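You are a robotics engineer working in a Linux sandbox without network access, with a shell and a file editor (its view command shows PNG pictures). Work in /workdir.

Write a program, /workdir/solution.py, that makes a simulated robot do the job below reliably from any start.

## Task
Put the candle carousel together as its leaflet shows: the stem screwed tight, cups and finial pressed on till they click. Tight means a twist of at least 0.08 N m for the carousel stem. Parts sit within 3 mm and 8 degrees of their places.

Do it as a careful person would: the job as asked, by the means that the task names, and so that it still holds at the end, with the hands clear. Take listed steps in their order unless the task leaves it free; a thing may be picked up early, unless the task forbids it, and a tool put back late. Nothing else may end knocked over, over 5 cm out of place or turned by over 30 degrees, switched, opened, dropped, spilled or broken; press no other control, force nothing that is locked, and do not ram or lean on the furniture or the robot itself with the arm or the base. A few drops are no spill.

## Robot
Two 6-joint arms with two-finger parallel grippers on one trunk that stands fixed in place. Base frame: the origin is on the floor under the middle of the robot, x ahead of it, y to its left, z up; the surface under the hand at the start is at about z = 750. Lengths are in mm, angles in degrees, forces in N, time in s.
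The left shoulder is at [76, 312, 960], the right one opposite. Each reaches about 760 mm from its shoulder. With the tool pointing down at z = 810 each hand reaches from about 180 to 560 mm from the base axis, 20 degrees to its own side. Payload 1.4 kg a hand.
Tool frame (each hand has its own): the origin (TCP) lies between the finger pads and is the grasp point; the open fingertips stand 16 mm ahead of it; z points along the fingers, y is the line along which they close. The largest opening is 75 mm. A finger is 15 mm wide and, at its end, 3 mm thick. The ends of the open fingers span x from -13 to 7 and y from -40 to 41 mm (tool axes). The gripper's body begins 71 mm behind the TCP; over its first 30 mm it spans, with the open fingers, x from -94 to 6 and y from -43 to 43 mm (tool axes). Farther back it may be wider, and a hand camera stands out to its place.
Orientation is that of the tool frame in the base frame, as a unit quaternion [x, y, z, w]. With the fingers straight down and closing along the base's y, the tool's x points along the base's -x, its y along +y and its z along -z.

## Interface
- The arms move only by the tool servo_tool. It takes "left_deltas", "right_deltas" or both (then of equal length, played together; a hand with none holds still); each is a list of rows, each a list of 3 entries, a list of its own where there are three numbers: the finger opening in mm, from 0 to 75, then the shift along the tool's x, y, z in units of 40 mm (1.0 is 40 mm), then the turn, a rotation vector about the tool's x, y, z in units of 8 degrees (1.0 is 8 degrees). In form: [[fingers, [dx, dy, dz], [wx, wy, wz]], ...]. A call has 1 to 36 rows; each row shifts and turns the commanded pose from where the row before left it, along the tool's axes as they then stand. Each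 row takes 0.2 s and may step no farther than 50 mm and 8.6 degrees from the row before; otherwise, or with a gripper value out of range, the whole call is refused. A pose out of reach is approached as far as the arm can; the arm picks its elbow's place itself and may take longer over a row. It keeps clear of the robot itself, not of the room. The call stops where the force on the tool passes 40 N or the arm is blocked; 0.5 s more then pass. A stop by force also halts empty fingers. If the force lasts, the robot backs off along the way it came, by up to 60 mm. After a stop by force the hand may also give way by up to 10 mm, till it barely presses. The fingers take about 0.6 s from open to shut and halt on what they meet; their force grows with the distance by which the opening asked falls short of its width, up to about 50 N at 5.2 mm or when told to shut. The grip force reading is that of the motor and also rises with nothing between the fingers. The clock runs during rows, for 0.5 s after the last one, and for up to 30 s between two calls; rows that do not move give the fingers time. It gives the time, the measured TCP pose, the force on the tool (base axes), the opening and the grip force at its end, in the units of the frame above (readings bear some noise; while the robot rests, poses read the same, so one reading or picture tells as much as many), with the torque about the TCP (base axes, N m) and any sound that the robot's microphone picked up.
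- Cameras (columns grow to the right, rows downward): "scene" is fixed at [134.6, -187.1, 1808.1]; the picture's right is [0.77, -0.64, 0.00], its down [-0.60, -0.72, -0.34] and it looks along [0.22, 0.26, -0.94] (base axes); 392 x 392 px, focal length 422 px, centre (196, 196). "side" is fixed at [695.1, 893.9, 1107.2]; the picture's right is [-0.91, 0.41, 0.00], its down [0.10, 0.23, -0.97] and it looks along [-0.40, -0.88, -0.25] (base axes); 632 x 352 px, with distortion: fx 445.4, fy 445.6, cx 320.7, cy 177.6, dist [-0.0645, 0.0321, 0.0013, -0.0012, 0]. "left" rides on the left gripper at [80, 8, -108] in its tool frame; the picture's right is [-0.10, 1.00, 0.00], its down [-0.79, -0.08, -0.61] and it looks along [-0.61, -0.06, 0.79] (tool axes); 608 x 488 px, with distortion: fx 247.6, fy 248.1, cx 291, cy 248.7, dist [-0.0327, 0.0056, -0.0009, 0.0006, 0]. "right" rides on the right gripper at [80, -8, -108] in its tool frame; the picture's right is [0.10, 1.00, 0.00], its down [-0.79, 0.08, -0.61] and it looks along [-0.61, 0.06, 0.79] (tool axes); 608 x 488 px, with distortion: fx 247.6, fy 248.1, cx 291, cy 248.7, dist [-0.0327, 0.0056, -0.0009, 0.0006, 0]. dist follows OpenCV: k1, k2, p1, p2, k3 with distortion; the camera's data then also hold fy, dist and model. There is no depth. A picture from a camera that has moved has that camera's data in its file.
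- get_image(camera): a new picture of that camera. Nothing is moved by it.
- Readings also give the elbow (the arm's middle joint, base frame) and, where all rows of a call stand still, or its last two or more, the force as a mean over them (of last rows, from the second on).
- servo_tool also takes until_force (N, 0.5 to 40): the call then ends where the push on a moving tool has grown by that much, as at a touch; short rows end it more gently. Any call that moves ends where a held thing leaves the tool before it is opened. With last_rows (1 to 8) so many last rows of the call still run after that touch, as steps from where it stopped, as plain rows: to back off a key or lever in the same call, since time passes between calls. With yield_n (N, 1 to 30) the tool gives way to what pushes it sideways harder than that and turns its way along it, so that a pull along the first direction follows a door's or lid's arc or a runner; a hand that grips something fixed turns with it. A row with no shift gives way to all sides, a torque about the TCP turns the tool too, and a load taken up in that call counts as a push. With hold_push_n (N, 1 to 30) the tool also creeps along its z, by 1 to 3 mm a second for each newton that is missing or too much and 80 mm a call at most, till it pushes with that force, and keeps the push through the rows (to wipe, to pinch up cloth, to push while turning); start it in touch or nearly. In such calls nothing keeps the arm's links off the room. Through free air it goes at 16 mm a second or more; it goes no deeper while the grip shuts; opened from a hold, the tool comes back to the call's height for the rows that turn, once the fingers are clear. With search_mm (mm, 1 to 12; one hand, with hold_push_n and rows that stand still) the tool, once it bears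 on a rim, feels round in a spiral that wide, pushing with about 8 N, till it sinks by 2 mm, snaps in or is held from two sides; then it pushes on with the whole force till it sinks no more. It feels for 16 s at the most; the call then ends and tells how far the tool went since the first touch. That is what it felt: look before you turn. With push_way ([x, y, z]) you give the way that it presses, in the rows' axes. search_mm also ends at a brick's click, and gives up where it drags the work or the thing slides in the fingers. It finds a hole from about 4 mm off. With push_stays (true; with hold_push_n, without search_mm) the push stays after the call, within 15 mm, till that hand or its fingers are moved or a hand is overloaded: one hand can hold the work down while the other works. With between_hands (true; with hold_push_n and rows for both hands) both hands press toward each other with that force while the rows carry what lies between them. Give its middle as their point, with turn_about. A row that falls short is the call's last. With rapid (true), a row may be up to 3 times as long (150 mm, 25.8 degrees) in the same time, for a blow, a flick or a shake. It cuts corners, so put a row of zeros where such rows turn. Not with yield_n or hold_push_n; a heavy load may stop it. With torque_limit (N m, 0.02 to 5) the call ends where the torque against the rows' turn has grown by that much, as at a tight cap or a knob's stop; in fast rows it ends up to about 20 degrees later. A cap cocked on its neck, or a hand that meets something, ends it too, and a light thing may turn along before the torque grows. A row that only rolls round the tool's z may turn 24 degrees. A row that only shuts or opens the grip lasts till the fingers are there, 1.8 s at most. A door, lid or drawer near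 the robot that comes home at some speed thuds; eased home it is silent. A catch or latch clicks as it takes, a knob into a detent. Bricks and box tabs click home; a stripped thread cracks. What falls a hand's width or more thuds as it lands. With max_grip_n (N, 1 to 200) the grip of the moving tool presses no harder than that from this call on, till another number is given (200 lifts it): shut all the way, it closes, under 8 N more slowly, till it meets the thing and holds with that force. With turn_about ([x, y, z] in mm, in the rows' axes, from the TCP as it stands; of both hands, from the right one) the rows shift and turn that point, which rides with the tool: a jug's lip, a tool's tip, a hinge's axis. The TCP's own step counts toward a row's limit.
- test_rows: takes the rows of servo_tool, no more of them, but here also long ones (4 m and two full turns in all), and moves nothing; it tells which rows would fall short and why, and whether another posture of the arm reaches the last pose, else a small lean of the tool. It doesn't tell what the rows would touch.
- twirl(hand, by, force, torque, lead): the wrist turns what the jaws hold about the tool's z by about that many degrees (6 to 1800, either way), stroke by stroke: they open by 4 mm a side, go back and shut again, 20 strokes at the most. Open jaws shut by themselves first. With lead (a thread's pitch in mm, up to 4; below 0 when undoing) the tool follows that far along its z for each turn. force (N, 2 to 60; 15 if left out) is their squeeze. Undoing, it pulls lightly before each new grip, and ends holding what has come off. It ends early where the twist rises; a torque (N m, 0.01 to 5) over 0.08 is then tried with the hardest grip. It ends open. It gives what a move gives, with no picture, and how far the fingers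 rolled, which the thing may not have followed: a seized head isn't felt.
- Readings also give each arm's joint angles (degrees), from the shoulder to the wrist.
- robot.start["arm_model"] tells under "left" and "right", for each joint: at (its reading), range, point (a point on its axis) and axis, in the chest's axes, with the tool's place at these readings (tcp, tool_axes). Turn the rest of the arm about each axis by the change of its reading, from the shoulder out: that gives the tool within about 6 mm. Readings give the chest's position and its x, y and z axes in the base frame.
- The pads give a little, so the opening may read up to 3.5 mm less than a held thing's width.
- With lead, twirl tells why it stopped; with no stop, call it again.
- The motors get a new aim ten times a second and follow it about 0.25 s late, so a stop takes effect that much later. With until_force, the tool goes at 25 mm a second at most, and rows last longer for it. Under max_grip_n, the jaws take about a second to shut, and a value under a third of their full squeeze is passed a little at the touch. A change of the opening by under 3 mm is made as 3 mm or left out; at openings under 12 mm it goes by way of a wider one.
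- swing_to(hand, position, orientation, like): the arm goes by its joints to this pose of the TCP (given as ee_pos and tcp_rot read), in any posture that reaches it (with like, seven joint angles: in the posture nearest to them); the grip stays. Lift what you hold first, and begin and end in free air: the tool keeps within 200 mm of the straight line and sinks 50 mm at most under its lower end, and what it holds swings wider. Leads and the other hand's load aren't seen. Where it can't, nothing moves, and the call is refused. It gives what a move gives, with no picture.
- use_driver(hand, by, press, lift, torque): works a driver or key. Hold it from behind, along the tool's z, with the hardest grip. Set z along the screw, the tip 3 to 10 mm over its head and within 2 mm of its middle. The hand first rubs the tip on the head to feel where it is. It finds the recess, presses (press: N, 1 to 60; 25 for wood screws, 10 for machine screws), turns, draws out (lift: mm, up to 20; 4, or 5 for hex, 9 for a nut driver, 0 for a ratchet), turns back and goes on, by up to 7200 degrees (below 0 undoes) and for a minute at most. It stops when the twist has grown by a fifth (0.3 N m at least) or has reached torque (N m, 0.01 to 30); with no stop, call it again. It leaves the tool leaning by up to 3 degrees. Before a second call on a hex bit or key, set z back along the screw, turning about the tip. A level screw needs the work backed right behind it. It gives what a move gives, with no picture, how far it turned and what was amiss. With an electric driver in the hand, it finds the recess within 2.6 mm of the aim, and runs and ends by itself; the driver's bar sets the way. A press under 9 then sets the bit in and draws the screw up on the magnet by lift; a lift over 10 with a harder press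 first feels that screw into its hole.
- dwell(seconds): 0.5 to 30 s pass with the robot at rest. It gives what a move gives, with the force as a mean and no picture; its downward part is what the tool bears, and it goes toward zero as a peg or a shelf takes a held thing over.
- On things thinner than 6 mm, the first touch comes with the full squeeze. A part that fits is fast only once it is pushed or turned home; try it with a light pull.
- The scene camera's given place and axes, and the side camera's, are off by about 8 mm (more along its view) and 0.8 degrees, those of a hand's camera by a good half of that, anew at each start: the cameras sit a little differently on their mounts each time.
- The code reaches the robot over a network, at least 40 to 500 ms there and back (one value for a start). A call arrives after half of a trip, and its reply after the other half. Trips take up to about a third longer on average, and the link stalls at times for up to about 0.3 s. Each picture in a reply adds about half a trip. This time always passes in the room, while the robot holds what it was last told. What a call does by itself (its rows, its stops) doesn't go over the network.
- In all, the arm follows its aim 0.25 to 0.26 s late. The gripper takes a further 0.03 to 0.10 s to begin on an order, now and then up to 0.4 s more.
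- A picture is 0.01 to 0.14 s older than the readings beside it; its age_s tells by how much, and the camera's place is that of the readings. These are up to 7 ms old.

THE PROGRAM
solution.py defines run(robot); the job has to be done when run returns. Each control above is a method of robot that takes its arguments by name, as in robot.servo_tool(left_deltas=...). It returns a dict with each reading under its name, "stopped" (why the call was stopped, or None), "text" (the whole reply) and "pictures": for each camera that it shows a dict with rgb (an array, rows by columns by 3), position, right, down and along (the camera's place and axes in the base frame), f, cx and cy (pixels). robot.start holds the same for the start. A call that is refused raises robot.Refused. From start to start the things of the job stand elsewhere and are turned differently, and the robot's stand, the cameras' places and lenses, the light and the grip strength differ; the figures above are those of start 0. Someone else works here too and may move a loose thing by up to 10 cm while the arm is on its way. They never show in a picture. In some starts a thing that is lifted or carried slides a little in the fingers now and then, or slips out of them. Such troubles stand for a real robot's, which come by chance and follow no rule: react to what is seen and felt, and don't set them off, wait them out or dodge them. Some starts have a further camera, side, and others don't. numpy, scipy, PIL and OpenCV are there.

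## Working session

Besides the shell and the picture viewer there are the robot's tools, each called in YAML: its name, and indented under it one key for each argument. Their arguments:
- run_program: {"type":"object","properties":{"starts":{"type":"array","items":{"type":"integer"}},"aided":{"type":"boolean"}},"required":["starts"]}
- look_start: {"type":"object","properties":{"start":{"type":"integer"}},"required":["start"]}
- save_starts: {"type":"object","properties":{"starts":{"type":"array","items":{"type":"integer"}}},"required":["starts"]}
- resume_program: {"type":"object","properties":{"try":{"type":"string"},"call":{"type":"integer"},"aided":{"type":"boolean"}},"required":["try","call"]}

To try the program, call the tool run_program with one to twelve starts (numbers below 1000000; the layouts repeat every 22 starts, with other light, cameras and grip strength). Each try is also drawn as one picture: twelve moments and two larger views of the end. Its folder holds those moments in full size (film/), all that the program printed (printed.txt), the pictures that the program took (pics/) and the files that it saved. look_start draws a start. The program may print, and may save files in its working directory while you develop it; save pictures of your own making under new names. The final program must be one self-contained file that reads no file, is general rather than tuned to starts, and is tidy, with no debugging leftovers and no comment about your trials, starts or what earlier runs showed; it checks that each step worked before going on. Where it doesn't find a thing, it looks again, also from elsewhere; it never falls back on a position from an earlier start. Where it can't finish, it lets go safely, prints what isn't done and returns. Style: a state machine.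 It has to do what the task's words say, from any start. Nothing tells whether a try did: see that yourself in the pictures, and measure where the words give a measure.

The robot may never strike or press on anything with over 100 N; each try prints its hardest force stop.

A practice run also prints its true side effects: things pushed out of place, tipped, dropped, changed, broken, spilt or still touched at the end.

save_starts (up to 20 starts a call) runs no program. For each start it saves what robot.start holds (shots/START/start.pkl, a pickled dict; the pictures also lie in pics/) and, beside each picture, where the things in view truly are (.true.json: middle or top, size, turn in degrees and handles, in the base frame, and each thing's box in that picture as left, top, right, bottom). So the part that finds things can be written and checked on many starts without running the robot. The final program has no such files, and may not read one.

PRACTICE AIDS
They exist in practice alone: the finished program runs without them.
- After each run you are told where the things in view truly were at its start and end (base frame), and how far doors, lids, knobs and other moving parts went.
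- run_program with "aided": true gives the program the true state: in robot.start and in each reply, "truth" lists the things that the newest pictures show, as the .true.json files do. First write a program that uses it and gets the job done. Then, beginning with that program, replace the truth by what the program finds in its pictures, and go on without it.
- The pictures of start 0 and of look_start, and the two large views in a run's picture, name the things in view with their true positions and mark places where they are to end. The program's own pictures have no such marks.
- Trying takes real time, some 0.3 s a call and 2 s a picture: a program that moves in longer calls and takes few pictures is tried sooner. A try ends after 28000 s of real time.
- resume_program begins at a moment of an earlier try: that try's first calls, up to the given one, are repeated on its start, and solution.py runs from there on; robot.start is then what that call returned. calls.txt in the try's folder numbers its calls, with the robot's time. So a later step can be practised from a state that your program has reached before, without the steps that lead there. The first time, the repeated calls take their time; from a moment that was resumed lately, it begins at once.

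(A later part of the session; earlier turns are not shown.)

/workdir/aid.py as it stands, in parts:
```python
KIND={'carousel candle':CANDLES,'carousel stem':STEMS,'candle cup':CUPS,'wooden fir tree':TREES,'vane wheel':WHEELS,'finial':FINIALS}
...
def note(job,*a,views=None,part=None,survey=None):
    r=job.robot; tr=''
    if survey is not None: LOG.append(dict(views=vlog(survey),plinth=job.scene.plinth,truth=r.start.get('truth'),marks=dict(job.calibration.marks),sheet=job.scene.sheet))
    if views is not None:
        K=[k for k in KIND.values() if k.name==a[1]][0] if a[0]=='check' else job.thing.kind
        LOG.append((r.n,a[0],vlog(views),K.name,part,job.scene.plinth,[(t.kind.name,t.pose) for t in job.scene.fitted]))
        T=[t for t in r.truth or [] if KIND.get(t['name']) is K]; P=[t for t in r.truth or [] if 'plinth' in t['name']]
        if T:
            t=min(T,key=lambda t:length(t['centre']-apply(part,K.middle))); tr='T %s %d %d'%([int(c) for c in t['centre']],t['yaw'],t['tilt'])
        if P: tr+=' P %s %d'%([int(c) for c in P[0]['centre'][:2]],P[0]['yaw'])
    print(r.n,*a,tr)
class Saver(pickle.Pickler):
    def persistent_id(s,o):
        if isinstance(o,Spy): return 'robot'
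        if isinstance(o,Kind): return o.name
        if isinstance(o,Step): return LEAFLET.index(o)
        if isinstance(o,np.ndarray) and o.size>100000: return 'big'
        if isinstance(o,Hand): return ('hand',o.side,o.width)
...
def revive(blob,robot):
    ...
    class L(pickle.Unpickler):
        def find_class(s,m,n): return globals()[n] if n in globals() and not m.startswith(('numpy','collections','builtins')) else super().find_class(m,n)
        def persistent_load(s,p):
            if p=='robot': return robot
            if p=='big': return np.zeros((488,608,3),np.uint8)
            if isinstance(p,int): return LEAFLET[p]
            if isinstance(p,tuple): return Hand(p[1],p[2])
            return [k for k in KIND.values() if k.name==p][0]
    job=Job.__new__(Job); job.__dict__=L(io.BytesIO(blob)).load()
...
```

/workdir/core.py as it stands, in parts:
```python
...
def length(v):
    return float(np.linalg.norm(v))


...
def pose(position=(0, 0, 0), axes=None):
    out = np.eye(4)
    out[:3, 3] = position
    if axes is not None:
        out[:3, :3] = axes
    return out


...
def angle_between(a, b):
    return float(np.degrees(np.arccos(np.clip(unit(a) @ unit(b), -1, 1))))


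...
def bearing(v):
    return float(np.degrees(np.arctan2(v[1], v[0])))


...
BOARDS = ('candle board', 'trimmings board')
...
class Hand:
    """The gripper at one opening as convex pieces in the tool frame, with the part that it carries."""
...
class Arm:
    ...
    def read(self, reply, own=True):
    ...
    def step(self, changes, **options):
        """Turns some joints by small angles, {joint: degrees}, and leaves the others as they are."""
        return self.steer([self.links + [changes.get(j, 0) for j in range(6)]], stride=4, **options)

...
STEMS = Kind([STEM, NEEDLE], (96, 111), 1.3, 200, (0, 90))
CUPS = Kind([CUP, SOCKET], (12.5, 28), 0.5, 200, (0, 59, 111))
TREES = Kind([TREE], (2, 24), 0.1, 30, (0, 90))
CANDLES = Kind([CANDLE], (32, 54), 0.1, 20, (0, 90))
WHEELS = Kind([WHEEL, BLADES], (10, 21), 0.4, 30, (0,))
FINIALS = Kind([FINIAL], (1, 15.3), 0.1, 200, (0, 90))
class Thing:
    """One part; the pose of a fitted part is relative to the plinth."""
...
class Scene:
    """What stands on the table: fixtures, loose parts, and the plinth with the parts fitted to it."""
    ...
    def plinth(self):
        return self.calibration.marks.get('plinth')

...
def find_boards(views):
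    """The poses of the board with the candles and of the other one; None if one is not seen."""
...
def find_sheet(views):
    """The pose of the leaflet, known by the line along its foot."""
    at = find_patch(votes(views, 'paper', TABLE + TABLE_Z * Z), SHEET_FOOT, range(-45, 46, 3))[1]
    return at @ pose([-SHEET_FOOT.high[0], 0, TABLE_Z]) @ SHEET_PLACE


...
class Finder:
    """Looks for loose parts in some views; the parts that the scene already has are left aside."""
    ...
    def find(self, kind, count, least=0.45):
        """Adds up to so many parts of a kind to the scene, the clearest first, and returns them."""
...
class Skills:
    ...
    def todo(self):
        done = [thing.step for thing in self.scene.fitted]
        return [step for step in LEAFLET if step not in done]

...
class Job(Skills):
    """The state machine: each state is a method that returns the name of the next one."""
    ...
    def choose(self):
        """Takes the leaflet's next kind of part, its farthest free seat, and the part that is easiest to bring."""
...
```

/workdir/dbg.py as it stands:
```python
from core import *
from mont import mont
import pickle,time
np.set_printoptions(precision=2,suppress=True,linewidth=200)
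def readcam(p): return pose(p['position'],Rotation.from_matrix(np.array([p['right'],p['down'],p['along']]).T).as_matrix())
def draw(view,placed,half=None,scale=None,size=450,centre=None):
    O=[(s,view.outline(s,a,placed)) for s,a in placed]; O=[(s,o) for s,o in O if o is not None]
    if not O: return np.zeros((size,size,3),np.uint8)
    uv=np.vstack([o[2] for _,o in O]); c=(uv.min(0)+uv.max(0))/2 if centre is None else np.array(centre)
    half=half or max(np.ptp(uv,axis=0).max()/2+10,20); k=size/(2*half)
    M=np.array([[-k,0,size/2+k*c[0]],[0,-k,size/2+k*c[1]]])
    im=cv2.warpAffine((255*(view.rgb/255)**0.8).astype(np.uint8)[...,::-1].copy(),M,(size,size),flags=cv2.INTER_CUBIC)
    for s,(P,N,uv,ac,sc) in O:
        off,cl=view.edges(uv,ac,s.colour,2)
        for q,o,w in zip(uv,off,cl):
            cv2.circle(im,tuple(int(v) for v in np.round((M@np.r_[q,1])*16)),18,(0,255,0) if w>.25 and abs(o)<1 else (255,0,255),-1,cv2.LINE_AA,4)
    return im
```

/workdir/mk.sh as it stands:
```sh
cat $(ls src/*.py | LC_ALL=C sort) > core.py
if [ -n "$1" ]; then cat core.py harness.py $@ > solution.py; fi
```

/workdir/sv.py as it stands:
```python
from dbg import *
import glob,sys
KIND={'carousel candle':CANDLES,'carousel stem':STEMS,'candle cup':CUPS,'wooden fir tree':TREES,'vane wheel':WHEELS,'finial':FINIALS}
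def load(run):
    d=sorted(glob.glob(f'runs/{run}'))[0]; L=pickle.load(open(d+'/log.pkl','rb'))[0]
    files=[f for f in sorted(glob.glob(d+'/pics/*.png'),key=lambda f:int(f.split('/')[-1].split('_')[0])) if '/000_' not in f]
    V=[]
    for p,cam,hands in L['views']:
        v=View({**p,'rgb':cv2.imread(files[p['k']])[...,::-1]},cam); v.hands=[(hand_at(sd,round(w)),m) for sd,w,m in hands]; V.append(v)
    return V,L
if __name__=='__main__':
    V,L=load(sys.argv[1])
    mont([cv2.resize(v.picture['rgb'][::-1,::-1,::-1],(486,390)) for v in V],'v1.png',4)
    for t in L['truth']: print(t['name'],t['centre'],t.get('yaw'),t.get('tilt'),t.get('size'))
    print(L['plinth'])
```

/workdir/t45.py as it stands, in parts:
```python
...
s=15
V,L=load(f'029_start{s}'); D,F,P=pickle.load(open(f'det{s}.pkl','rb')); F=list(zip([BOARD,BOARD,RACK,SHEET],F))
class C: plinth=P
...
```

run_program:
  starts: [1,3,4,6,7,9,11,13,14,16,18,21]
  aided: true

```text
start 1: the program ran to its end; ended at 83 s after 32 calls; force stops 0; side effects: none; picture: runs/030_start1/film.png
truly, at the start (base frame, mm): carousel plinth middle [496.0, 41.0, 766.0], turned -88.0 degrees; carousel candle middle [422.0, 325.0, 798.0], turned 90.0 degrees; carousel candle middle [512.0, 325.0, 798.0], turned 90.0 degrees; carousel candle middle [422.0, 375.0, 798.0], turned 90.0 degrees; carousel candle middle [512.0, 375.0, 798.0], turned 90.0 degrees; wooden fir tree middle [480.0, -269.0, 795.0], turned 127.0 degrees; wooden fir tree middle [427.0, -225.0, 795.0], turned -90.0 degrees; vane wheel middle [467.0, -145.0, 776.0], turned -90.0 degrees; candle cup middle [453.0, 192.0, 780.0], turned 163.0 degrees; candle cup middle [401.0, 240.0, 780.0], turned -173.0 degrees; candle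 cup middle [450.0, 286.0, 780.0], turned 174.0 degrees; candle cup middle [507.0, 270.0, 780.0], turned 90.0 degrees; carousel stem middle [427.0, -275.0, 836.0], turned -90.0 degrees; finial middle [374.0, -253.0, 758.0], turned 138.0 degrees; trimmings board middle [467.0, -195.0, 762.0], turned -180.0 degrees; candle board middle [467.0, 295.0, 767.0], turned 0.0 degrees
truly, at the end (base frame, mm): carousel plinth middle [496.0, 41.0, 766.0], turned -88.0 degrees; carousel candle middle [422.0, 325.0, 798.0], turned 90.0 degrees; carousel candle middle [512.0, 325.0, 798.0], turned 90.0 degrees; carousel candle middle [422.0, 375.0, 798.0], turned 90.0 degrees; carousel candle middle [512.0, 375.0, 798.0], turned 90.0 degrees; wooden fir tree middle [480.0, -269.0, 795.0], turned 127.0 degrees; wooden fir tree middle [427.0, -225.0, 795.0], turned -90.0 degrees; vane wheel middle [467.0, -145.0, 776.0], turned -90.0 degrees; candle cup middle [453.0, 192.0, 780.0], turned 163.0 degrees; candle cup middle [401.0, 240.0, 780.0], turned -173.0 degrees; candle cup middle [450.0, 286.0, 780.0], turned 174.0 degrees; candle cup middle [507.0, 270.0, 780.0], turned 90.0 degrees; carousel stem middle [427.0, -275.0, 836.0], turned -90.0 degrees; finial middle [374.0, -253.0, 758.0], turned 138.0 degrees; candle board middle [467.0, 295.0, 767.0], turned 0.0 degrees; trimmings board middle [467.0, -195.0, 762.0], turned -180.0 degrees
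CRASH

start 3: the program ran to its end; ended at 90 s after 31 calls; force stops 0; side effects: none; picture: runs/030_start3/film.png
truly, at the start (base frame, mm): carousel plinth middle [515.0, 104.0, 766.0], turned -95.0 degrees; carousel candle middle [422.0, 375.0, 798.0], turned 90.0 degrees; carousel candle middle [512.0, 375.0, 798.0], turned 90.0 degrees; carousel candle middle [422.0, 425.0, 798.0], turned 90.0 degrees; carousel candle middle [512.0, 425.0, 798.0], turned 90.0 degrees; wooden fir tree middle [507.0, -225.0, 795.0], turned -90.0 degrees; wooden fir tree middle [427.0, -175.0, 795.0], turned -90.0 degrees; vane wheel middle [467.0, -95.0, 776.0], turned -90.0 degrees; candle cup middle [394.0, 264.0, 780.0], turned 86.0 degrees; candle cup middle [507.0, 260.0, 780.0], turned 90.0 degrees; candle cup middle [427.0, 320.0, 780.0], turned 90.0 degrees; candle cup middle [481.0, 314.0, 780.0], turned -121.0 degrees; carousel stem middle [427.0, -225.0, 836.0], turned -90.0 degrees; finial middle [507.0, -175.0, 781.0], turned -90.0 degrees; candle board middle [467.0, 345.0, 767.0], turned 0.0 degrees; trimmings board middle [467.0, -145.0, 762.0], turned -180.0 degrees
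truly, at the end (base frame, mm): carousel plinth middle [515.0, 104.0, 766.0], turned -95.0 degrees; carousel candle middle [422.0, 375.0, 798.0], turned 90.0 degrees; carousel candle middle [512.0, 375.0, 798.0], turned 90.0 degrees; carousel candle middle [422.0, 425.0, 798.0], turned 90.0 degrees; carousel candle middle [512.0, 425.0, 798.0], turned 90.0 degrees; wooden fir tree middle [507.0, -225.0, 795.0], turned -90.0 degrees; wooden fir tree middle [427.0, -175.0, 795.0], turned -90.0 degrees; vane wheel middle [467.0, -95.0, 776.0], turned -90.0 degrees; candle cup middle [394.0, 264.0, 780.0], turned 86.0 degrees; candle cup middle [507.0, 260.0, 780.0], turned 90.0 degrees; candle cup middle [427.0, 320.0, 780.0], turned 90.0 degrees; candle cup middle [481.0, 314.0, 780.0], turned -121.0 degrees; carousel stem middle [427.0, -225.0, 836.0], turned -90.0 degrees; finial middle [507.0, -175.0, 781.0], turned -90.0 degrees; candle board middle [467.0, 345.0, 767.0], turned 0.0 degrees; trimmings board middle [467.0, -145.0, 762.0], turned -180.0 degrees
CRASH

start 4: the program ran to its end; ended at 85 s after 33 calls; force stops 0; side effects: none; picture: runs/030_start4/film.png
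truly, at the start (base frame, mm): carousel plinth middle [491.0, 97.0, 766.0], turned -90.0 degrees; carousel candle middle [422.0, 375.0, 798.0], turned 90.0 degrees; carousel candle middle [512.0, 375.0, 798.0], turned 90.0 degrees; carousel candle middle [422.0, 425.0, 798.0], turned 90.0 degrees; carousel candle middle [512.0, 425.0, 798.0], turned 90.0 degrees; wooden fir tree middle [469.0, -216.0, 795.0], turned -97.0 degrees; wooden fir tree middle [427.0, -175.0, 795.0], turned -90.0 degrees; vane wheel middle [467.0, -95.0, 776.0], turned -90.0 degrees; candle cup middle [396.0, 220.0, 766.0], turned -177.0 degrees; candle cup middle [507.0, 260.0, 780.0], turned 90.0 degrees; candle cup middle [372.0, 312.0, 765.0], turned 77.0 degrees; candle cup middle [509.0, 307.0, 780.0], turned -97.0 degrees; carousel stem middle [427.0, -225.0, 836.0], turned -90.0 degrees; finial middle [621.0, -211.0, 758.0], turned 0.0 degrees; candle board middle [467.0, 345.0, 767.0], turned 0.0 degrees; trimmings board middle [467.0, -145.0, 762.0], turned -180.0 degrees
truly, at the end (base frame, mm): carousel plinth middle [491.0, 97.0, 766.0], turned -90.0 degrees; carousel candle middle [422.0, 375.0, 798.0], turned 90.0 degrees; carousel candle middle [512.0, 375.0, 798.0], turned 90.0 degrees; carousel candle middle [422.0, 425.0, 798.0], turned 90.0 degrees; carousel candle middle [512.0, 425.0, 798.0], turned 90.0 degrees; wooden fir tree middle [469.0, -216.0, 795.0], turned -97.0 degrees; wooden fir tree middle [427.0, -175.0, 795.0], turned -90.0 degrees; vane wheel middle [467.0, -95.0, 776.0], turned -90.0 degrees; candle cup middle [396.0, 220.0, 766.0], turned -177.0 degrees; candle cup middle [507.0, 260.0, 780.0], turned 90.0 degrees; candle cup middle [372.0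, 312.0, 765.0], turned 77.0 degrees; candle cup middle [509.0, 307.0, 780.0], turned -97.0 degrees; carousel stem middle [427.0, -225.0, 836.0], turned -90.0 degrees; finial middle [621.0, -211.0, 758.0], turned 0.0 degrees; candle board middle [467.0, 345.0, 767.0], turned 0.0 degrees; trimmings board middle [467.0, -145.0, 762.0], turned -180.0 degrees
CRASH

start 6: the program ran to its end; ended at 87 s after 32 calls; force stops 0; side effects: none; picture: runs/030_start6/film.png
truly, at the start (base frame, mm): carousel plinth middle [483.0, 44.0, 766.0], turned -91.0 degrees; carousel candle middle [472.0, 325.0, 798.0], turned 90.0 degrees; carousel candle middle [562.0, 325.0, 798.0], turned 90.0 degrees; carousel candle middle [472.0, 375.0, 798.0], turned 90.0 degrees; carousel candle middle [562.0, 375.0, 798.0], turned 90.0 degrees; wooden fir tree middle [557.0, -275.0, 795.0], turned -90.0 degrees; wooden fir tree middle [477.0, -225.0, 795.0], turned -90.0 degrees; vane wheel middle [517.0, -145.0, 776.0], turned -90.0 degrees; candle cup middle [506.0, 212.0, 780.0], turned 135.0 degrees; candle cup middle [448.0, 219.0, 780.0], turned 9.0 degrees; candle cup middle [453.0, 280.0, 780.0], turned 41.0 degrees; candle cup middle [557.0, 270.0, 780.0], turned 90.0 degrees; carousel stem middle [477.0, -275.0, 836.0], turned -90.0 degrees; finial middle [615.0, -245.0, 758.0], turned -41.0 degrees; blue gym shorts middle [420.0, 748.0, 785.0], its own corners (two of the hem, then the upper outer ends) [[451.0, 791.0, 755.0], [353.0, 771.0, 755.0], [354.0, 809.0, 774.0], [430.0, 858.0, 756.0]], the middle of its top edge [334.0, 746.0, 807.0], 21% lying open; candle board middle [517.0, 295.0, 767.0], turned 0.0 degrees
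truly, at the end (base frame, mm): carousel plinth middle [483.0, 44.0, 766.0], turned -91.0 degrees; carousel candle middle [472.0, 325.0, 798.0], turned 90.0 degrees; carousel candle middle [562.0, 325.0, 798.0], turned 90.0 degrees; carousel candle middle [472.0, 375.0, 798.0], turned 90.0 degrees; carousel candle middle [562.0, 375.0, 798.0], turned 90.0 degrees; wooden fir tree middle [557.0, -275.0, 795.0], turned -90.0 degrees; wooden fir tree middle [477.0, -225.0, 795.0], turned -90.0 degrees; vane wheel middle [517.0, -145.0, 776.0], turned -90.0 degrees; candle cup middle [506.0, 212.0, 780.0], turned 135.0 degrees; candle cup middle [448.0, 219.0, 780.0], turned 9.0 degrees; candle cup middle [453.0, 280.0, 780.0], turned 41.0 degrees; candle cup middle [557.0, 270.0, 780.0], turned 90.0 degrees; carousel stem middle [477.0, -275.0, 836.0], turned -90.0 degrees; finial middle [615.0, -245.0, 758.0], turned -41.0 degrees; candle board middle [517.0, 295.0, 767.0], turned 0.0 degrees; trimmings board middle [517.0, -195.0, 762.0], turned -180.0 degrees
CRASH

start 7: the program ran to its end; ended at 88 s after 31 calls; force stops 0; side effects: none; picture: runs/030_start7/film.png
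truly, at the start (base frame, mm): carousel plinth middle [500.0, 94.0, 766.0], turned -89.0 degrees; carousel candle middle [425.0, 379.0, 798.0], turned 92.0 degrees; carousel candle middle [515.0, 382.0, 798.0], turned 92.0 degrees; carousel candle middle [423.0, 429.0, 798.0], turned 92.0 degrees; carousel candle middle [513.0, 432.0, 798.0], turned 92.0 degrees; wooden fir tree middle [583.0, -145.0, 763.0], turned -103.0 degrees; wooden fir tree middle [427.0, -175.0, 795.0], turned -90.0 degrees; vane wheel middle [467.0, -95.0, 776.0], turned -90.0 degrees; candle cup middle [416.0, 223.0, 766.0], turned -2.0 degrees; candle cup middle [488.0, 214.0, 764.0], turned 126.0 degrees; candle cup middle [456.0, 330.0, 780.0], turned 90.0 degrees; candle cup middle [511.0, 327.0, 780.0], turned 92.0 degrees; carousel stem middle [427.0, -225.0, 836.0], turned -90.0 degrees; finial middle [471.0, -188.0, 774.0], turned 56.0 degrees; candle board middle [470.0, 351.0, 767.0], turned 2.0 degrees; blue gym shorts middle [370.0, 798.0, 785.0], its own corners (two of the hem, then the upper outer ends) [[401.0, 841.0, 755.0], [303.0, 821.0, 755.0], [304.0, 859.0, 774.0], [380.0, 908.0, 756.0]], the middle of its top edge [284.0, 796.0, 807.0], 21% lying open
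truly, at the end (base frame, mm): carousel plinth middle [500.0, 94.0, 766.0], turned -89.0 degrees; carousel candle middle [425.0, 379.0, 798.0], turned 92.0 degrees; carousel candle middle [515.0, 382.0, 798.0], turned 92.0 degrees; carousel candle middle [423.0, 429.0, 798.0], turned 92.0 degrees; carousel candle middle [513.0, 432.0, 798.0], turned 92.0 degrees; wooden fir tree middle [583.0, -145.0, 763.0], turned -103.0 degrees; wooden fir tree middle [427.0, -175.0, 795.0], turned -90.0 degrees; vane wheel middle [467.0, -95.0, 776.0], turned -90.0 degrees; candle cup middle [416.0, 223.0, 766.0], turned -2.0 degrees; candle cup middle [488.0, 214.0, 764.0], turned 126.0 degrees; candle cup middle [456.0, 330.0, 780.0], turned 90.0 degrees; candle cup middle [511.0, 327.0, 780.0], turned 92.0 degrees; carousel stem middle [427.0, -225.0, 836.0], turned -90.0 degrees; finial middle [471.0, -188.0, 774.0], turned 56.0 degrees; candle board middle [470.0, 351.0, 767.0], turned 2.0 degrees; trimmings board middle [467.0, -145.0, 762.0], turned -180.0 degrees
CRASH

start 9: the program ran to its end; ended at 91 s after 32 calls; force stops 0; side effects: none; picture: runs/030_start9/film.png
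truly, at the start (base frame, mm): carousel plinth middle [484.0, 50.0, 766.0], turned -90.0 degrees; carousel candle middle [422.0, 325.0, 798.0], turned 90.0 degrees; carousel candle middle [512.0, 325.0, 798.0], turned 90.0 degrees; carousel candle middle [422.0, 375.0, 798.0], turned 90.0 degrees; carousel candle middle [512.0, 375.0, 798.0], turned 90.0 degrees; wooden fir tree middle [477.0, -272.0, 795.0], turned -7.0 degrees; wooden fir tree middle [427.0, -225.0, 795.0], turned -90.0 degrees; vane wheel middle [467.0, -145.0, 776.0], turned -90.0 degrees; candle cup middle [394.0, 207.0, 780.0], turned -84.0 degrees; candle cup middle [396.0, 258.0, 780.0], turned 179.0 degrees; candle cup middle [457.0, 285.0, 780.0], turned 157.0 degrees; candle cup middle [447.0, 208.0, 780.0], turned 122.0 degrees; carousel stem middle [427.0, -275.0, 836.0], turned -90.0 degrees; finial middle [565.0, -132.0, 758.0], turned 26.0 degrees; candle board middle [467.0, 295.0, 767.0], turned 0.0 degrees; trimmings board middle [467.0, -195.0, 762.0], turned -180.0 degrees
truly, at the end (base frame, mm): carousel plinth middle [484.0, 50.0, 766.0], turned -90.0 degrees; carousel candle middle [422.0, 325.0, 798.0], turned 90.0 degrees; carousel candle middle [512.0, 325.0, 798.0], turned 90.0 degrees; carousel candle middle [422.0, 375.0, 798.0], turned 90.0 degrees; carousel candle middle [512.0, 375.0, 798.0], turned 90.0 degrees; wooden fir tree middle [477.0, -272.0, 795.0], turned -7.0 degrees; wooden fir tree middle [427.0, -225.0, 795.0], turned -90.0 degrees; vane wheel middle [467.0, -145.0, 776.0], turned -90.0 degrees; candle cup middle [394.0, 207.0, 780.0], turned -84.0 degrees; candle cup middle [396.0, 258.0, 780.0], turned 179.0 degrees; candle cup middle [457.0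, 285.0, 780.0], turned 157.0 degrees; candle cup middle [447.0, 208.0, 780.0], turned 122.0 degrees; carousel stem middle [427.0, -275.0, 836.0], turned -90.0 degrees; finial middle [565.0, -132.0, 758.0], turned 26.0 degrees; candle board middle [467.0, 295.0, 767.0], turned 0.0 degrees; trimmings board middle [467.0, -195.0, 762.0], turned -180.0 degrees
CRASH

start 11: the program ran to its end; ended at 79 s after 31 calls; force stops 0; side effects: none; picture: runs/030_start11/film.png
truly, at the start (base frame, mm): carousel plinth middle [468.0, 94.0, 766.0], turned 87.0 degrees; carousel candle middle [422.0, 375.0, 798.0], turned 90.0 degrees; carousel candle middle [512.0, 375.0, 798.0], turned 90.0 degrees; carousel candle middle [422.0, 425.0, 798.0], turned 90.0 degrees; carousel candle middle [512.0, 425.0, 798.0], turned 90.0 degrees; wooden fir tree middle [507.0, -225.0, 795.0], turned -90.0 degrees; wooden fir tree middle [427.0, -175.0, 795.0], turned -90.0 degrees; vane wheel middle [467.0, -95.0, 776.0], turned -90.0 degrees; candle cup middle [393.0, 256.0, 780.0], turned -40.0 degrees; candle cup middle [507.0, 260.0, 780.0], turned 90.0 degrees; candle cup middle [377.0, 330.0, 766.0], turned -94.0 degrees; candle cup middle [501.0, 332.0, 780.0], turned 48.0 degrees; carousel stem middle [427.0, -225.0, 836.0], turned -90.0 degrees; finial middle [507.0, -175.0, 781.0], turned -90.0 degrees; candle board middle [467.0, 345.0, 767.0], turned 0.0 degrees; blue gym shorts middle [370.0, 798.0, 785.0], its own corners (two of the hem, then the upper outer ends) [[401.0, 841.0, 755.0], [303.0, 821.0, 755.0], [304.0, 859.0, 774.0], [380.0, 908.0, 756.0]], the middle of its top edge [284.0, 796.0, 807.0], 21% lying open
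truly, at the end (base frame, mm): carousel plinth middle [468.0, 94.0, 766.0], turned 87.0 degrees; carousel candle middle [422.0, 375.0, 798.0], turned 90.0 degrees; carousel candle middle [512.0, 375.0, 798.0], turned 90.0 degrees; carousel candle middle [422.0, 425.0, 798.0], turned 90.0 degrees; carousel candle middle [512.0, 425.0, 798.0], turned 90.0 degrees; wooden fir tree middle [507.0, -225.0, 795.0], turned -90.0 degrees; wooden fir tree middle [427.0, -175.0, 795.0], turned -90.0 degrees; vane wheel middle [467.0, -95.0, 776.0], turned -90.0 degrees; candle cup middle [393.0, 256.0, 780.0], turned -40.0 degrees; candle cup middle [507.0, 260.0, 780.0], turned 90.0 degrees; candle cup middle [377.0, 330.0, 766.0], turned -94.0 degrees; candle cup middle [501.0, 332.0, 780.0], turned 48.0 degrees; carousel stem middle [427.0, -225.0, 836.0], turned -90.0 degrees; finial middle [507.0, -175.0, 781.0], turned -90.0 degrees; candle board middle [467.0, 345.0, 767.0], turned 0.0 degrees; trimmings board middle [467.0, -145.0, 762.0], turned -180.0 degrees
CRASH

start 13: the program ran to its end; ended at 97 s after 32 calls; force stops 0; side effects: none; picture: runs/030_start13/film.png
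truly, at the start (base frame, mm): carousel plinth middle [484.0, 50.0, 766.0], turned -90.0 degrees; carousel candle middle [422.0, 325.0, 798.0], turned 90.0 degrees; carousel candle middle [512.0, 325.0, 798.0], turned 90.0 degrees; carousel candle middle [422.0, 375.0, 798.0], turned 90.0 degrees; carousel candle middle [512.0, 375.0, 798.0], turned 90.0 degrees; wooden fir tree middle [482.0, -233.0, 795.0], turned -57.0 degrees; wooden fir tree middle [427.0, -225.0, 795.0], turned -90.0 degrees; vane wheel middle [476.0, -114.0, 776.0], turned 85.0 degrees; candle cup middle [444.0, 170.0, 766.0], turned 9.0 degrees; candle cup middle [507.0, 210.0, 780.0], turned 90.0 degrees; candle cup middle [428.0, 237.0, 780.0], turned -104.0 degrees; candle cup middle [507.0, 270.0, 780.0], turned 90.0 degrees; carousel stem middle [427.0, -275.0, 836.0], turned -90.0 degrees; finial middle [581.0, -235.0, 758.0], turned 21.0 degrees; candle board middle [467.0, 295.0, 767.0], turned 0.0 degrees; trimmings board middle [467.0, -195.0, 762.0], turned -180.0 degrees
truly, at the end (base frame, mm): carousel plinth middle [484.0, 50.0, 766.0], turned -90.0 degrees; carousel candle middle [422.0, 325.0, 798.0], turned 90.0 degrees; carousel candle middle [512.0, 325.0, 798.0], turned 90.0 degrees; carousel candle middle [422.0, 375.0, 798.0], turned 90.0 degrees; carousel candle middle [512.0, 375.0, 798.0], turned 90.0 degrees; wooden fir tree middle [482.0, -233.0, 795.0], turned -57.0 degrees; wooden fir tree middle [427.0, -225.0, 795.0], turned -90.0 degrees; vane wheel middle [476.0, -114.0, 776.0], turned 85.0 degrees; candle cup middle [444.0, 170.0, 766.0], turned 9.0 degrees; candle cup middle [507.0, 210.0, 780.0], turned 90.0 degrees; candle cup middle [428.0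, 237.0, 780.0], turned -104.0 degrees; candle cup middle [507.0, 270.0, 780.0], turned 90.0 degrees; carousel stem middle [427.0, -275.0, 836.0], turned -90.0 degrees; finial middle [581.0, -235.0, 758.0], turned 21.0 degrees; candle board middle [467.0, 295.0, 767.0], turned 0.0 degrees; trimmings board middle [467.0, -195.0, 762.0], turned -180.0 degrees
CRASH

start 14: the program ran to its end; ended at 77 s after 34 calls; force stops 0; side effects: none; picture: runs/030_start14/film.png
truly, at the start (base frame, mm): carousel plinth middle [552.0, 53.0, 766.0], turned -177.0 degrees; carousel candle middle [472.0, 325.0, 798.0], turned 90.0 degrees; carousel candle middle [562.0, 325.0, 798.0], turned 90.0 degrees; carousel candle middle [472.0, 375.0, 798.0], turned 90.0 degrees; carousel candle middle [562.0, 375.0, 798.0], turned 90.0 degrees; wooden fir tree middle [557.0, -275.0, 795.0], turned -90.0 degrees; wooden fir tree middle [477.0, -225.0, 795.0], turned -90.0 degrees; vane wheel middle [497.0, -119.0, 776.0], turned -89.0 degrees; candle cup middle [456.0, 203.0, 780.0], turned 126.0 degrees; candle cup middle [557.0, 210.0, 780.0], turned 90.0 degrees; candle cup middle [477.0, 270.0, 780.0], turned 90.0 degrees; candle cup middle [557.0, 270.0, 780.0], turned 90.0 degrees; carousel stem middle [477.0, -275.0, 836.0], turned -90.0 degrees; finial middle [586.0, -190.0, 774.0], turned 116.0 degrees; blue gym shorts middle [420.0, 748.0, 785.0], its own corners (two of the hem, then the upper outer ends) [[451.0, 791.0, 755.0], [353.0, 771.0, 755.0], [354.0, 809.0, 774.0], [430.0, 858.0, 756.0]], the middle of its top edge [334.0, 746.0, 807.0], 21% lying open; shallow washing basket middle [410.0, 740.0, 772.0], turned 0.0 degrees
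truly, at the end (base frame, mm): carousel plinth middle [552.0, 53.0, 766.0], turned -177.0 degrees; carousel candle middle [472.0, 325.0, 798.0], turned 90.0 degrees; carousel candle middle [562.0, 325.0, 798.0], turned 90.0 degrees; carousel candle middle [472.0, 375.0, 798.0], turned 90.0 degrees; carousel candle middle [562.0, 375.0, 798.0], turned 90.0 degrees; wooden fir tree middle [557.0, -275.0, 795.0], turned -90.0 degrees; wooden fir tree middle [477.0, -225.0, 795.0], turned -90.0 degrees; vane wheel middle [497.0, -119.0, 776.0], turned -89.0 degrees; candle cup middle [456.0, 203.0, 780.0], turned 126.0 degrees; candle cup middle [557.0, 210.0, 780.0], turned 90.0 degrees; candle cup middle [477.0, 270.0, 780.0], turned 90.0 degrees; candle cup middle [557.0, 270.0, 780.0], turned 90.0 degrees; carousel stem middle [477.0, -275.0, 836.0], turned -90.0 degrees; finial middle [586.0, -190.0, 774.0], turned 116.0 degrees; candle board middle [517.0, 295.0, 767.0], turned 0.0 degrees; trimmings board middle [517.0, -195.0, 762.0], turned -180.0 degrees
CRASH

start 16: the program ran to its end; ended at 78 s after 32 calls; force stops 0; side effects: none; picture: runs/030_start16/film.png
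truly, at the start (base frame, mm): carousel plinth middle [518.0, 49.0, 766.0], turned -80.0 degrees; carousel candle middle [422.0, 325.0, 798.0], turned 90.0 degrees; carousel candle middle [512.0, 325.0, 798.0], turned 90.0 degrees; carousel candle middle [422.0, 375.0, 798.0], turned 90.0 degrees; carousel candle middle [512.0, 375.0, 798.0], turned 90.0 degrees; wooden fir tree middle [507.0, -275.0, 795.0], turned -90.0 degrees; wooden fir tree middle [427.0, -225.0, 795.0], turned -90.0 degrees; vane wheel middle [467.0, -145.0, 776.0], turned -90.0 degrees; candle cup middle [427.0, 210.0, 780.0], turned 90.0 degrees; candle cup middle [473.0, 206.0, 780.0], turned -171.0 degrees; candle cup middle [427.0, 270.0, 780.0], turned 90.0 degrees; candle cup middle [507.0, 270.0, 780.0], turned 90.0 degrees; carousel stem middle [427.0, -275.0, 836.0], turned -90.0 degrees; finial middle [379.0, -238.0, 758.0], turned -171.0 degrees; candle board middle [467.0, 295.0, 767.0], turned 0.0 degrees; blue gym shorts middle [370.0, 748.0, 785.0], its own corners (two of the hem, then the upper outer ends) [[401.0, 791.0, 755.0], [303.0, 771.0, 755.0], [304.0, 809.0, 774.0], [380.0, 858.0, 756.0]], the middle of its top edge [284.0, 746.0, 807.0], 21% lying open
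truly, at the end (base frame, mm): carousel plinth middle [518.0, 49.0, 766.0], turned -80.0 degrees; carousel candle middle [422.0, 325.0, 798.0], turned 90.0 degrees; carousel candle middle [512.0, 325.0, 798.0], turned 90.0 degrees; carousel candle middle [422.0, 375.0, 798.0], turned 90.0 degrees; carousel candle middle [512.0, 375.0, 798.0], turned 90.0 degrees; wooden fir tree middle [507.0, -275.0, 795.0], turned -90.0 degrees; wooden fir tree middle [427.0, -225.0, 795.0], turned -90.0 degrees; vane wheel middle [467.0, -145.0, 776.0], turned -90.0 degrees; candle cup middle [427.0, 210.0, 780.0], turned 90.0 degrees; candle cup middle [473.0, 206.0, 780.0], turned -171.0 degrees; candle cup middle [427.0, 270.0, 780.0], turned 90.0 degrees; candle cup middle [507.0, 270.0, 780.0], turned 90.0 degrees; carousel stem middle [427.0, -275.0, 836.0], turned -90.0 degrees; finial middle [379.0, -238.0, 758.0], turned -171.0 degrees; candle board middle [467.0, 295.0, 767.0], turned 0.0 degrees; trimmings board middle [467.0, -195.0, 762.0], turned -180.0 degrees
CRASH

start 18: the program ran to its end; ended at 84 s after 32 calls; force stops 0; side effects: none; picture: runs/030_start18/film.png
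truly, at the start (base frame, mm): carousel plinth middle [471.0, 95.0, 766.0], turned 179.0 degrees; carousel candle middle [471.0, 380.0, 798.0], turned 91.0 degrees; carousel candle middle [561.0, 382.0, 798.0], turned 91.0 degrees; carousel candle middle [470.0, 430.0, 798.0], turned 91.0 degrees; carousel candle middle [560.0, 432.0, 798.0], turned 91.0 degrees; wooden fir tree middle [642.0, -49.0, 763.0], turned 91.0 degrees; wooden fir tree middle [513.0, -159.0, 795.0], turned 111.0 degrees; vane wheel middle [493.0, -71.0, 776.0], turned -3.0 degrees; candle cup middle [500.0, 267.0, 780.0], turned 175.0 degrees; candle cup middle [555.0, 243.0, 780.0], turned 67.0 degrees; candle cup middle [428.0, 265.0, 766.0], turned -110.0 degrees; candle cup middle [558.0, 327.0, 780.0], turned 91.0 degrees; carousel stem middle [477.0, -225.0, 836.0], turned -90.0 degrees; finial middle [605.0, -258.0, 758.0], turned -162.0 degrees; candle board middle [517.0, 351.0, 767.0], turned 1.0 degrees; trimmings board middle [517.0, -145.0, 762.0], turned -180.0 degrees
truly, at the end (base frame, mm): carousel plinth middle [471.0, 95.0, 766.0], turned 179.0 degrees; carousel candle middle [471.0, 380.0, 798.0], turned 91.0 degrees; carousel candle middle [561.0, 382.0, 798.0], turned 91.0 degrees; carousel candle middle [470.0, 430.0, 798.0], turned 91.0 degrees; carousel candle middle [560.0, 432.0, 798.0], turned 91.0 degrees; wooden fir tree middle [642.0, -49.0, 763.0], turned 91.0 degrees; wooden fir tree middle [513.0, -159.0, 795.0], turned 111.0 degrees; vane wheel middle [493.0, -71.0, 776.0], turned -3.0 degrees; candle cup middle [500.0, 267.0, 780.0], turned 175.0 degrees; candle cup middle [555.0, 243.0, 780.0], turned 67.0 degrees; candle cup middle [428.0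, 265.0, 766.0], turned -110.0 degrees; candle cup middle [558.0, 327.0, 780.0], turned 91.0 degrees; carousel stem middle [477.0, -225.0, 836.0], turned -90.0 degrees; finial middle [605.0, -258.0, 758.0], turned -162.0 degrees; candle board middle [517.0, 351.0, 767.0], turned 1.0 degrees; trimmings board middle [517.0, -145.0, 762.0], turned -180.0 degrees
CRASH

start 21: the program ran to its end; ended at 80 s after 32 calls; force stops 0; side effects: none; picture: runs/030_start21/film.png
truly, at the start (base frame, mm): carousel plinth middle [516.0, -51.0, 766.0], turned -85.0 degrees; carousel candle middle [422.0, 225.0, 798.0], turned 90.0 degrees; carousel candle middle [512.0, 225.0, 798.0], turned 90.0 degrees; carousel candle middle [422.0, 275.0, 798.0], turned 90.0 degrees; carousel candle middle [512.0, 275.0, 798.0], turned 90.0 degrees; wooden fir tree middle [487.0, -374.0, 795.0], turned -169.0 degrees; wooden fir tree middle [352.0, -277.0, 763.0], turned -89.0 degrees; vane wheel middle [473.0, -223.0, 776.0], turned 177.0 degrees; candle cup middle [377.0, 113.0, 766.0], turned 130.0 degrees; candle cup middle [473.0, 109.0, 780.0], turned 93.0 degrees; candle cup middle [427.0, 170.0, 780.0], turned 90.0 degrees; candle cup middle [507.0, 170.0, 780.0], turned 90.0 degrees; carousel stem middle [427.0, -375.0, 836.0], turned -90.0 degrees; finial middle [507.0, -325.0, 781.0], turned -90.0 degrees; trimmings board middle [467.0, -295.0, 762.0], turned -180.0 degrees; blue gym shorts middle [370.0, 648.0, 785.0], its own corners (two of the hem, then the upper outer ends) [[401.0, 691.0, 755.0], [303.0, 671.0, 755.0], [304.0, 709.0, 774.0], [380.0, 758.0, 756.0]], the middle of its top edge [284.0, 646.0, 807.0], 21% lying open
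truly, at the end (base frame, mm): carousel plinth middle [516.0, -51.0, 766.0], turned -85.0 degrees; carousel candle middle [422.0, 225.0, 798.0], turned 90.0 degrees; carousel candle middle [512.0, 225.0, 798.0], turned 90.0 degrees; carousel candle middle [422.0, 275.0, 798.0], turned 90.0 degrees; carousel candle middle [512.0, 275.0, 798.0], turned 90.0 degrees; wooden fir tree middle [487.0, -374.0, 795.0], turned -169.0 degrees; wooden fir tree middle [352.0, -277.0, 763.0], turned -89.0 degrees; vane wheel middle [473.0, -223.0, 776.0], turned 177.0 degrees; candle cup middle [377.0, 113.0, 766.0], turned 130.0 degrees; candle cup middle [473.0, 109.0, 780.0], turned 93.0 degrees; candle cup middle [427.0, 170.0, 780.0], turned 90.0 degrees; candle cup middle [507.0, 170.0, 780.0], turned 90.0 degrees; carousel stem middle [427.0, -375.0, 836.0], turned -90.0 degrees; finial middle [507.0, -325.0, 781.0], turned -90.0 degrees; trimmings board middle [467.0, -295.0, 762.0], turned -180.0 degrees; blue gym shorts middle [370.0, 648.0, 785.0], its own corners (two of the hem, then the upper outer ends) [[401.0, 691.0, 755.0], [303.0, 671.0, 755.0], [304.0, 709.0, 774.0], [380.0, 758.0, 756.0]], the middle of its top edge [284.0, 646.0, 807.0], 21% lying open
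CRASH
```

```bash
cd /workdir; cat runs/030_start1/out.txt; for d in runs/030_*; do tail -1 $d/out.txt; done
```

```text
0 > survey cpu 0
4 survey left 0.9 
6 survey left 0.93 
8 survey left 0.82 
19 survey right 0.81 
21 survey right 0.71 
23 survey right 0.7 
32 anchor trimmings board 0.8 [ 0.4  0.4 -4.2 -0.1  0.6 -0.5] 
32 anchor candle board 0.63 [ 4.1 -4.2 -4.3  0.9 -0.8  0.6] 
32 anchor candle board 0.77 [-0.5  3.8 -1.9 -0.2 -0.3 -0.3] 
32 anchor candle board 0.76 [-1.7 -0.   0.6  0.8  0.2  0.2] 
32 anchor trimmings board 0.84 [ 0.1  0.8 -4.2 -0.3 -0.   0.1] 
32 anchor trimmings board 0.79 [ 1.3 -1.5 -2.5 -0.1 -0.2  0.4] 
32 anchor trimmings board 0.77 [-0.4  1.  -0.9  0.1 -0.9 -0.2] 
32 found vane wheel 0.57 [ 470. -143.  773.] 0 
32 found stem 0.64 [ 430. -275.  820.] 1 
32 found tree 0.71 [ 431. -225.  791.] 0 
32 found tree 0.67 [ 484. -268.  793.] 0 
32 found candle 0.79 [421. 332. 798.] 0 
32 found candle 0.76 [421. 382. 799.] 0 
32 found candle 0.74 [510. 381. 799.] 0 
32 found candle 0.73 [511. 332. 799.] 0 
32 found cup 0.78 [400. 246. 780.] 0 
32 found cup 0.77 [452. 198. 780.] 0 
32 found cup 0.76 [506. 277. 780.] 0 
32 found cup 0.75 [449. 292. 781.] 0 
32 found finial 0.61 [ 378. -254.  757.] 90 
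32 surveyed 
Traceback (most recent call last):
  File "solution.py", line 2082, in run
    try: experiment(Spy(robot))
         ~~~~~~~~~~^^^^^^^^^^^^
  File "solution.py", line 2130, in experiment
    try: Job(robot).run()
         ~~~~~~~~~~~~~~^^
  File "solution.py", line 1664, in run
    mark(self, state)
    ~~~~^^^^^^^^^^^^^
  File "solution.py", line 2113, in mark
    f=io.BytesIO(); Saver(f).dump({**job.__dict__,'views':[]}); LOG.append(dict(n=job.robot.n,state=state,job=f.getvalue()))
                    ~~~~~~~~~~~~~^^^^^^^^^^^^^^^^^^^^^^^^^^^^^
_pickle.PicklingError: Can't pickle <class '<run_path>.Arm'>: import of module '<run_path>' failed
_pickle.PicklingError: Can't pickle <class '<run_path>.Arm'>: import of module '<run_path>' failed
_pickle.PicklingError: Can't pickle <class '<run_path>.Arm'>: import of module '<run_path>' failed
_pickle.PicklingError: Can't pickle <class '<run_path>.Arm'>: import of module '<run_path>' failed
_pickle.PicklingError: Can't pickle <class '<run_path>.Arm'>: import of module '<run_path>' failed
_pickle.PicklingError: Can't pickle <class '<run_path>.Arm'>: import of module '<run_path>' failed
_pickle.PicklingError: Can't pickle <class '<run_path>.Arm'>: import of module '<run_path>' failed
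_pickle.PicklingError: Can't pickle <class '<run_path>.Arm'>: import of module '<run_path>' failed
_pickle.PicklingError: Can't pickle <class '<run_path>.Arm'>: import of module '<run_path>' failed
_pickle.PicklingError: Can't pickle <class '<run_path>.Arm'>: import of module '<run_path>' failed
_pickle.PicklingError: Can't pickle <class '<run_path>.Arm'>: import of module '<run_path>' failed
_pickle.PicklingError: Can't pickle <class '<run_path>.Arm'>: import of module '<run_path>' failed
_pickle.PicklingError: Can't pickle <class '<run_path>.Arm'>: import of module '<run_path>' failed
```

```bash
cd /workdir; python - <<'E'
s=open('aid.py').read()
s=s.replace("        if isinstance(o,Spy): return 'robot'\n","        if isinstance(o,Spy): return 'robot'\n        if isinstance(o,type) and o.__module__==Job.__module__: return ('class',o.__name__)\n")
s=s.replace("            if isinstance(p,tuple): return Hand(p[1],p[2])\n","            if isinstance(p,tuple): return globals()[p[1]] if p[0]=='class' else Hand(p[1],p[2])\n")
s=s.replace("        def find_class(s,m,n): return globals()[n] if n in globals() and not m.startswith(('numpy','collections','builtins')) else super().find_class(m,n)\n","")
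s=s.replace("marks=dict(job.calibration.marks),sheet=job.scene.sheet))","marks=dict(job.calibration.marks),sheet=job.scene.sheet,loose=[(t.kind.name,t.pose) for t in job.scene.loose]))")
open('aid.py','w').write(s)
E
cat > t46.py <<'E'
from sv import *
import re
for d in sorted(glob.glob('runs/%s_*'%sys.argv[1])):
    L=pickle.load(open(d+'/log.pkl','rb'))[0]; o=[]; F=[]
    for l in open(d+'/out.txt'):
        m=re.match(r'\d+ found (.*) ([\d.]+) \[(.*)\] (\d+)',l)
        if m: F.append((m[1],float(m[2]),np.array([float(x) for x in m[3].split()]),int(m[4])))
        if 'surveyed' in l: break
    sh=np.median([min((f[2]-t['centre'] for t in L['truth'] if t['name'] in KIND and KIND[t['name']].name==f[0]),key=length) for f in F],0)
    for f in F:
        t=min((t for t in L['truth'] if t['name'] in KIND and KIND[t['name']].name==f[0]),key=lambda t:length(f[2]-t['centre']))
        o.append('%s %.2f d%d%s'%(f[0][:2],f[1],length((f[2]-t['centre']-sh)[:2]),' T%d/%d'%(f[3],t['tilt']) if t['tilt'] or f[3]>9 else ''))
    print(d[9:],len(F),sh,' '.join(o))
E
python t46.py 030; grep -h survey runs/030_*/out.txt | awk '{printf "%s ",$4}'
```

```text
start1 13 [-1.  6.  0.] va 0.57 d5 st 0.64 d7 tr 0.71 d7 tr 0.67 d7 ca 0.79 d1 ca 0.76 d1 ca 0.74 d1 ca 0.73 d1 cu 0.78 d0 cu 0.77 d0 cu 0.76 d1 cu 0.75 d0 fi 0.61 d8 T90/90
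start11 13 [ 2. -2. -2.] va 0.65 d1 st 0.74 d1 tr 0.76 d2 tr 0.65 d2 ca 0.77 d0 ca 0.77 d0 ca 0.75 d0 ca 0.75 d1 cu 0.77 d2 cu 0.68 d0 cu 0.67 d0 cu 0.49 d1 T68/71 fi 0.69 d2
start13 13 [ 22. -14.  -1.] va 0.53 d11 st 0.72 d19 tr 0.72 d18 tr 0.69 d17 ca 0.78 d7 ca 0.78 d6 ca 0.78 d5 ca 0.75 d8 cu 0.78 d4 cu 0.75 d2 cu 0.74 d0 cu 0.53 d3 T65/71 fi 0.66 d21 T90/90
start14 13 [13. -2. -1.] va 0.65 d6 st 0.74 d5 tr 0.76 d4 tr 0.69 d7 ca 0.81 d2 ca 0.80 d3 ca 0.79 d2 ca 0.76 d1 cu 0.81 d0 cu 0.76 d1 cu 0.72 d1 cu 0.69 d2 fi 0.68 d6 T90/90
start16 13 [-7.  9.  0.] va 0.64 d7 st 0.76 d9 tr 0.72 d8 tr 0.70 d8 ca 0.78 d2 ca 0.78 d3 ca 0.75 d3 ca 0.74 d1 cu 0.80 d0 cu 0.80 d1 cu 0.80 d2 cu 0.78 d1 fi 0.69 d10 T90/90
start18 13 [ 1.  4. -1.] va 0.60 d3 st 0.64 d4 tr 0.68 d4 tr 0.66 d4 T90/90 ca 0.81 d1 ca 0.80 d1 ca 0.80 d0 ca 0.77 d1 cu 0.78 d0 cu 0.77 d0 cu 0.73 d1 cu 0.61 d0 T60/61 fi 0.57 d4 T90/90
start21 12 [9. 2. 0.] va 0.65 d5 st 0.79 d6 tr 0.76 d7 ca 0.80 d2 ca 0.77 d2 ca 0.76 d1 ca 0.76 d0 cu 0.82 d1 cu 0.81 d0 cu 0.77 d0 cu 0.53 d1 T63/66 fi 0.62 d6
start3 13 [ 1. -1. -1.] va 0.66 d4 st 0.71 d4 tr 0.69 d4 tr 0.69 d4 ca 0.78 d1 ca 0.78 d2 ca 0.77 d1 ca 0.74 d1 cu 0.78 d1 cu 0.77 d1 cu 0.76 d1 cu 0.73 d1 fi 0.65 d4
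start4 13 [ 7.  4. -1.] va 0.61 d3 st 0.72 d3 tr 0.74 d2 tr 0.72 d3 ca 0.79 d1 ca 0.78 d1 ca 0.77 d0 ca 0.76 d0 cu 0.79 d1 cu 0.79 d0 cu 0.63 d1 T56/56 cu 0.53 d1 T62/67 fi 0.67 d2 T90/90
start6 13 [-5. -8. -1.] va 0.62 d1 st 0.67 d5 tr 0.72 d3 tr 0.68 d3 ca 0.80 d2 ca 0.79 d2 ca 0.79 d2 ca 0.79 d2 cu 0.82 d1 cu 0.80 d2 cu 0.79 d2 cu 0.79 d3 fi 0.61 d2 T90/90
start7 12 [ 0.5 11.   0. ] va 0.66 d9 st 0.73 d13 tr 0.74 d12 tr 0.69 d11 T90/90 ca 0.80 d2 ca 0.80 d4 ca 0.80 d3 ca 0.78 d2 cu 0.80 d1 cu 0.79 d1 cu 0.47 d1 T113/112 fi 0.77 d11 T90/90
start9 13 [-6. 12.  1.] va 0.62 d9 st 0.77 d16 tr 0.76 d14 tr 0.67 d16 ca 0.81 d4 ca 0.79 d7 ca 0.76 d5 ca 0.76 d5 cu 0.80 d2 cu 0.78 d2 cu 0.77 d3 cu 0.75 d0 fi 0.68 d10 T90/90
cpu 0.9 0.93 0.82 0.81 0.71 0.7  cpu 0.81 0.76 0.82 0.95 0.93 0.88  cpu 0.91 0.9 0.9 0.68 0.81 0.78  cpu 0.9 0.83 0.91 None 0.81 0.81 0.86  cpu 0.89 0.84 0.89 0.79 0.92 0.72  cpu 0.92 0.84 0.9 0.66 0.87 0.74  cpu 0.88 0.88 0.9 0.89 0.93 0.89  cpu 0.85 0.81 0.79 0.85 0.94 0.9  cpu 0.91 0.89 0.8 None 0.92 0.84 0.74  cpu 0.94 0.89 0.9 0.72 0.86 0.79  cpu 0.88 0.79 0.85 0.78 0.92 0.8  cpu 0.91 0.93 0.9 0.91 0.89 0.87  
```

```bash
cd /workdir; cat > t47.py <<'E'
from sv import *
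class Cal:
    def __init__(s,marks): s.marks=marks
for run in sys.argv[1:]:
    V,L=load(run); marks=L.get('marks') or {'plinth':L['plinth']}
    S=Scene(Cal(marks))
    if 'marks' not in L:
        for n,at in zip(BOARDS,find_boards(V)): marks[n]=at
        S.sheet=find_sheet(V)
    else: S.sheet=L['sheet']
    for K,n in ((STEMS,1),(WHEELS,1),(TREES,2),(CANDLES,4),(CUPS,4),(FINIALS,1)): Finder(S,V).find(K,n,0.4)
    s=run.split('start')[1]
    pickle.dump(([(t.kind.name,t.pose) for t in S.loose],marks,S.sheet),open(f'det{s}.pkl','wb')); print(s,len(S.loose),flush=True)
E
export OMP_NUM_THREADS=1; (python t47.py $(ls runs | grep 030_) > t47a.txt 2>&1 &) ; (python t47.py $(ls runs | grep 029_) > t47b.txt 2>&1 &)
cat > off.py <<'E'
from dbg import *
import json,glob
KN={k.name:k for k in (STEMS,CUPS,TREES,CANDLES,WHEELS,FINIALS)}
def offline(i):
    s=pickle.load(open(f'shots/{i}/start.pkl','rb'))
    class R: start=s
    J=Job(R); loose,J.calibration.marks,J.scene.sheet=pickle.load(open(f'det{i}.pkl','rb'))
    J.scene.loose=[Thing(KN[k],p) for k,p in loose]
    return J
def desc(m):
    if m is None: return 'NONE'
    f=lambda T:'%d/%d'%(bearing(T[:3,2]) if abs(T[2,2])<.999 else 0,angle_between(T[:3,2],-Z))
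    return '%s c%.0f l%d a%d %s>%s'%(m.arm.side[0],m.cost,angle_between(m.hold.held[:3,2],-Z)*np.sign(m.hold.held[0,2]),m.hold.point[2],f(m.pick),f(m.place))
E
cat > t25.py <<'E'
from off import *
import core,sys
core.note=lambda *a,**k:None; core.desc=desc
for i in map(int,sys.argv[1:]):
    J=offline(i); S=J.scene; out=[]
    while J.todo:
        t0=time.process_time(); K=J.todo[0].kind
        try: J.choose()
        except Trouble as e:
            out.append('**FAIL %s %.0fs'%(K.name,time.process_time()-t0)); th=[t for t in S.loose if t.kind is K]
            if th: S.loose.remove(th[0]); out[-1]+=' T%d'%th[0].tilt
            S.fitted.append(Thing(K,pose(J.step.seat),J.step)); continue
        th=J.thing; dt=time.process_time()-t0
        out.append(K.name[:4]+(' T%d '%th.tilt if th.tilt>5 else ' ')+desc(J.move)+(' %.0fs'%dt if dt>3 else ''))
        if J.site.aimed: S.loose.remove(th); S.fitted.append(Thing(K,pose(J.step.seat),J.step))
        else: th.pose=J.site.pose; out[-1]+=' RELAY T%d'%th.tilt
        if len(out)>40: break
    print(i,S.plinth[:2,3].round(),'|',' | '.join(out),flush=True)
E
cat > x11.py <<'E'
STOP=lambda job,state:False
E
sh mk.sh aid.py x11.py; sleep 60; cat t47a.txt t47b.txt; python t25.py 1
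```

```text
1 13
0 13
1 [497.  44.] | stem r c5 l-39 a2 19/40>62/39 | cup r c26 l-39 a10 49/40>52/40 | cup l c16 l0 a7 0/0>0/0 | cup l c13 l-9 a7 -89/9>-97/10 | cup l c12 l0 a7 0/0>0/0 | tree r c13 l-29 a13 19/30>72/29 8s | tree l c17 l-50 a13 -49/50>2/50 | cand l c11 l-29 a2 10/30>-27/30 8s | cand l c6 l-29 a2 9/30>-37/30 5s | cand l c6 l-29 a2 0/30>-37/30 5s | cand l c6 l-19 a2 19/19>22/20 3s | vane r c18 l-50 a10 10/50>52/50 | **FAIL finial 18s T89
```

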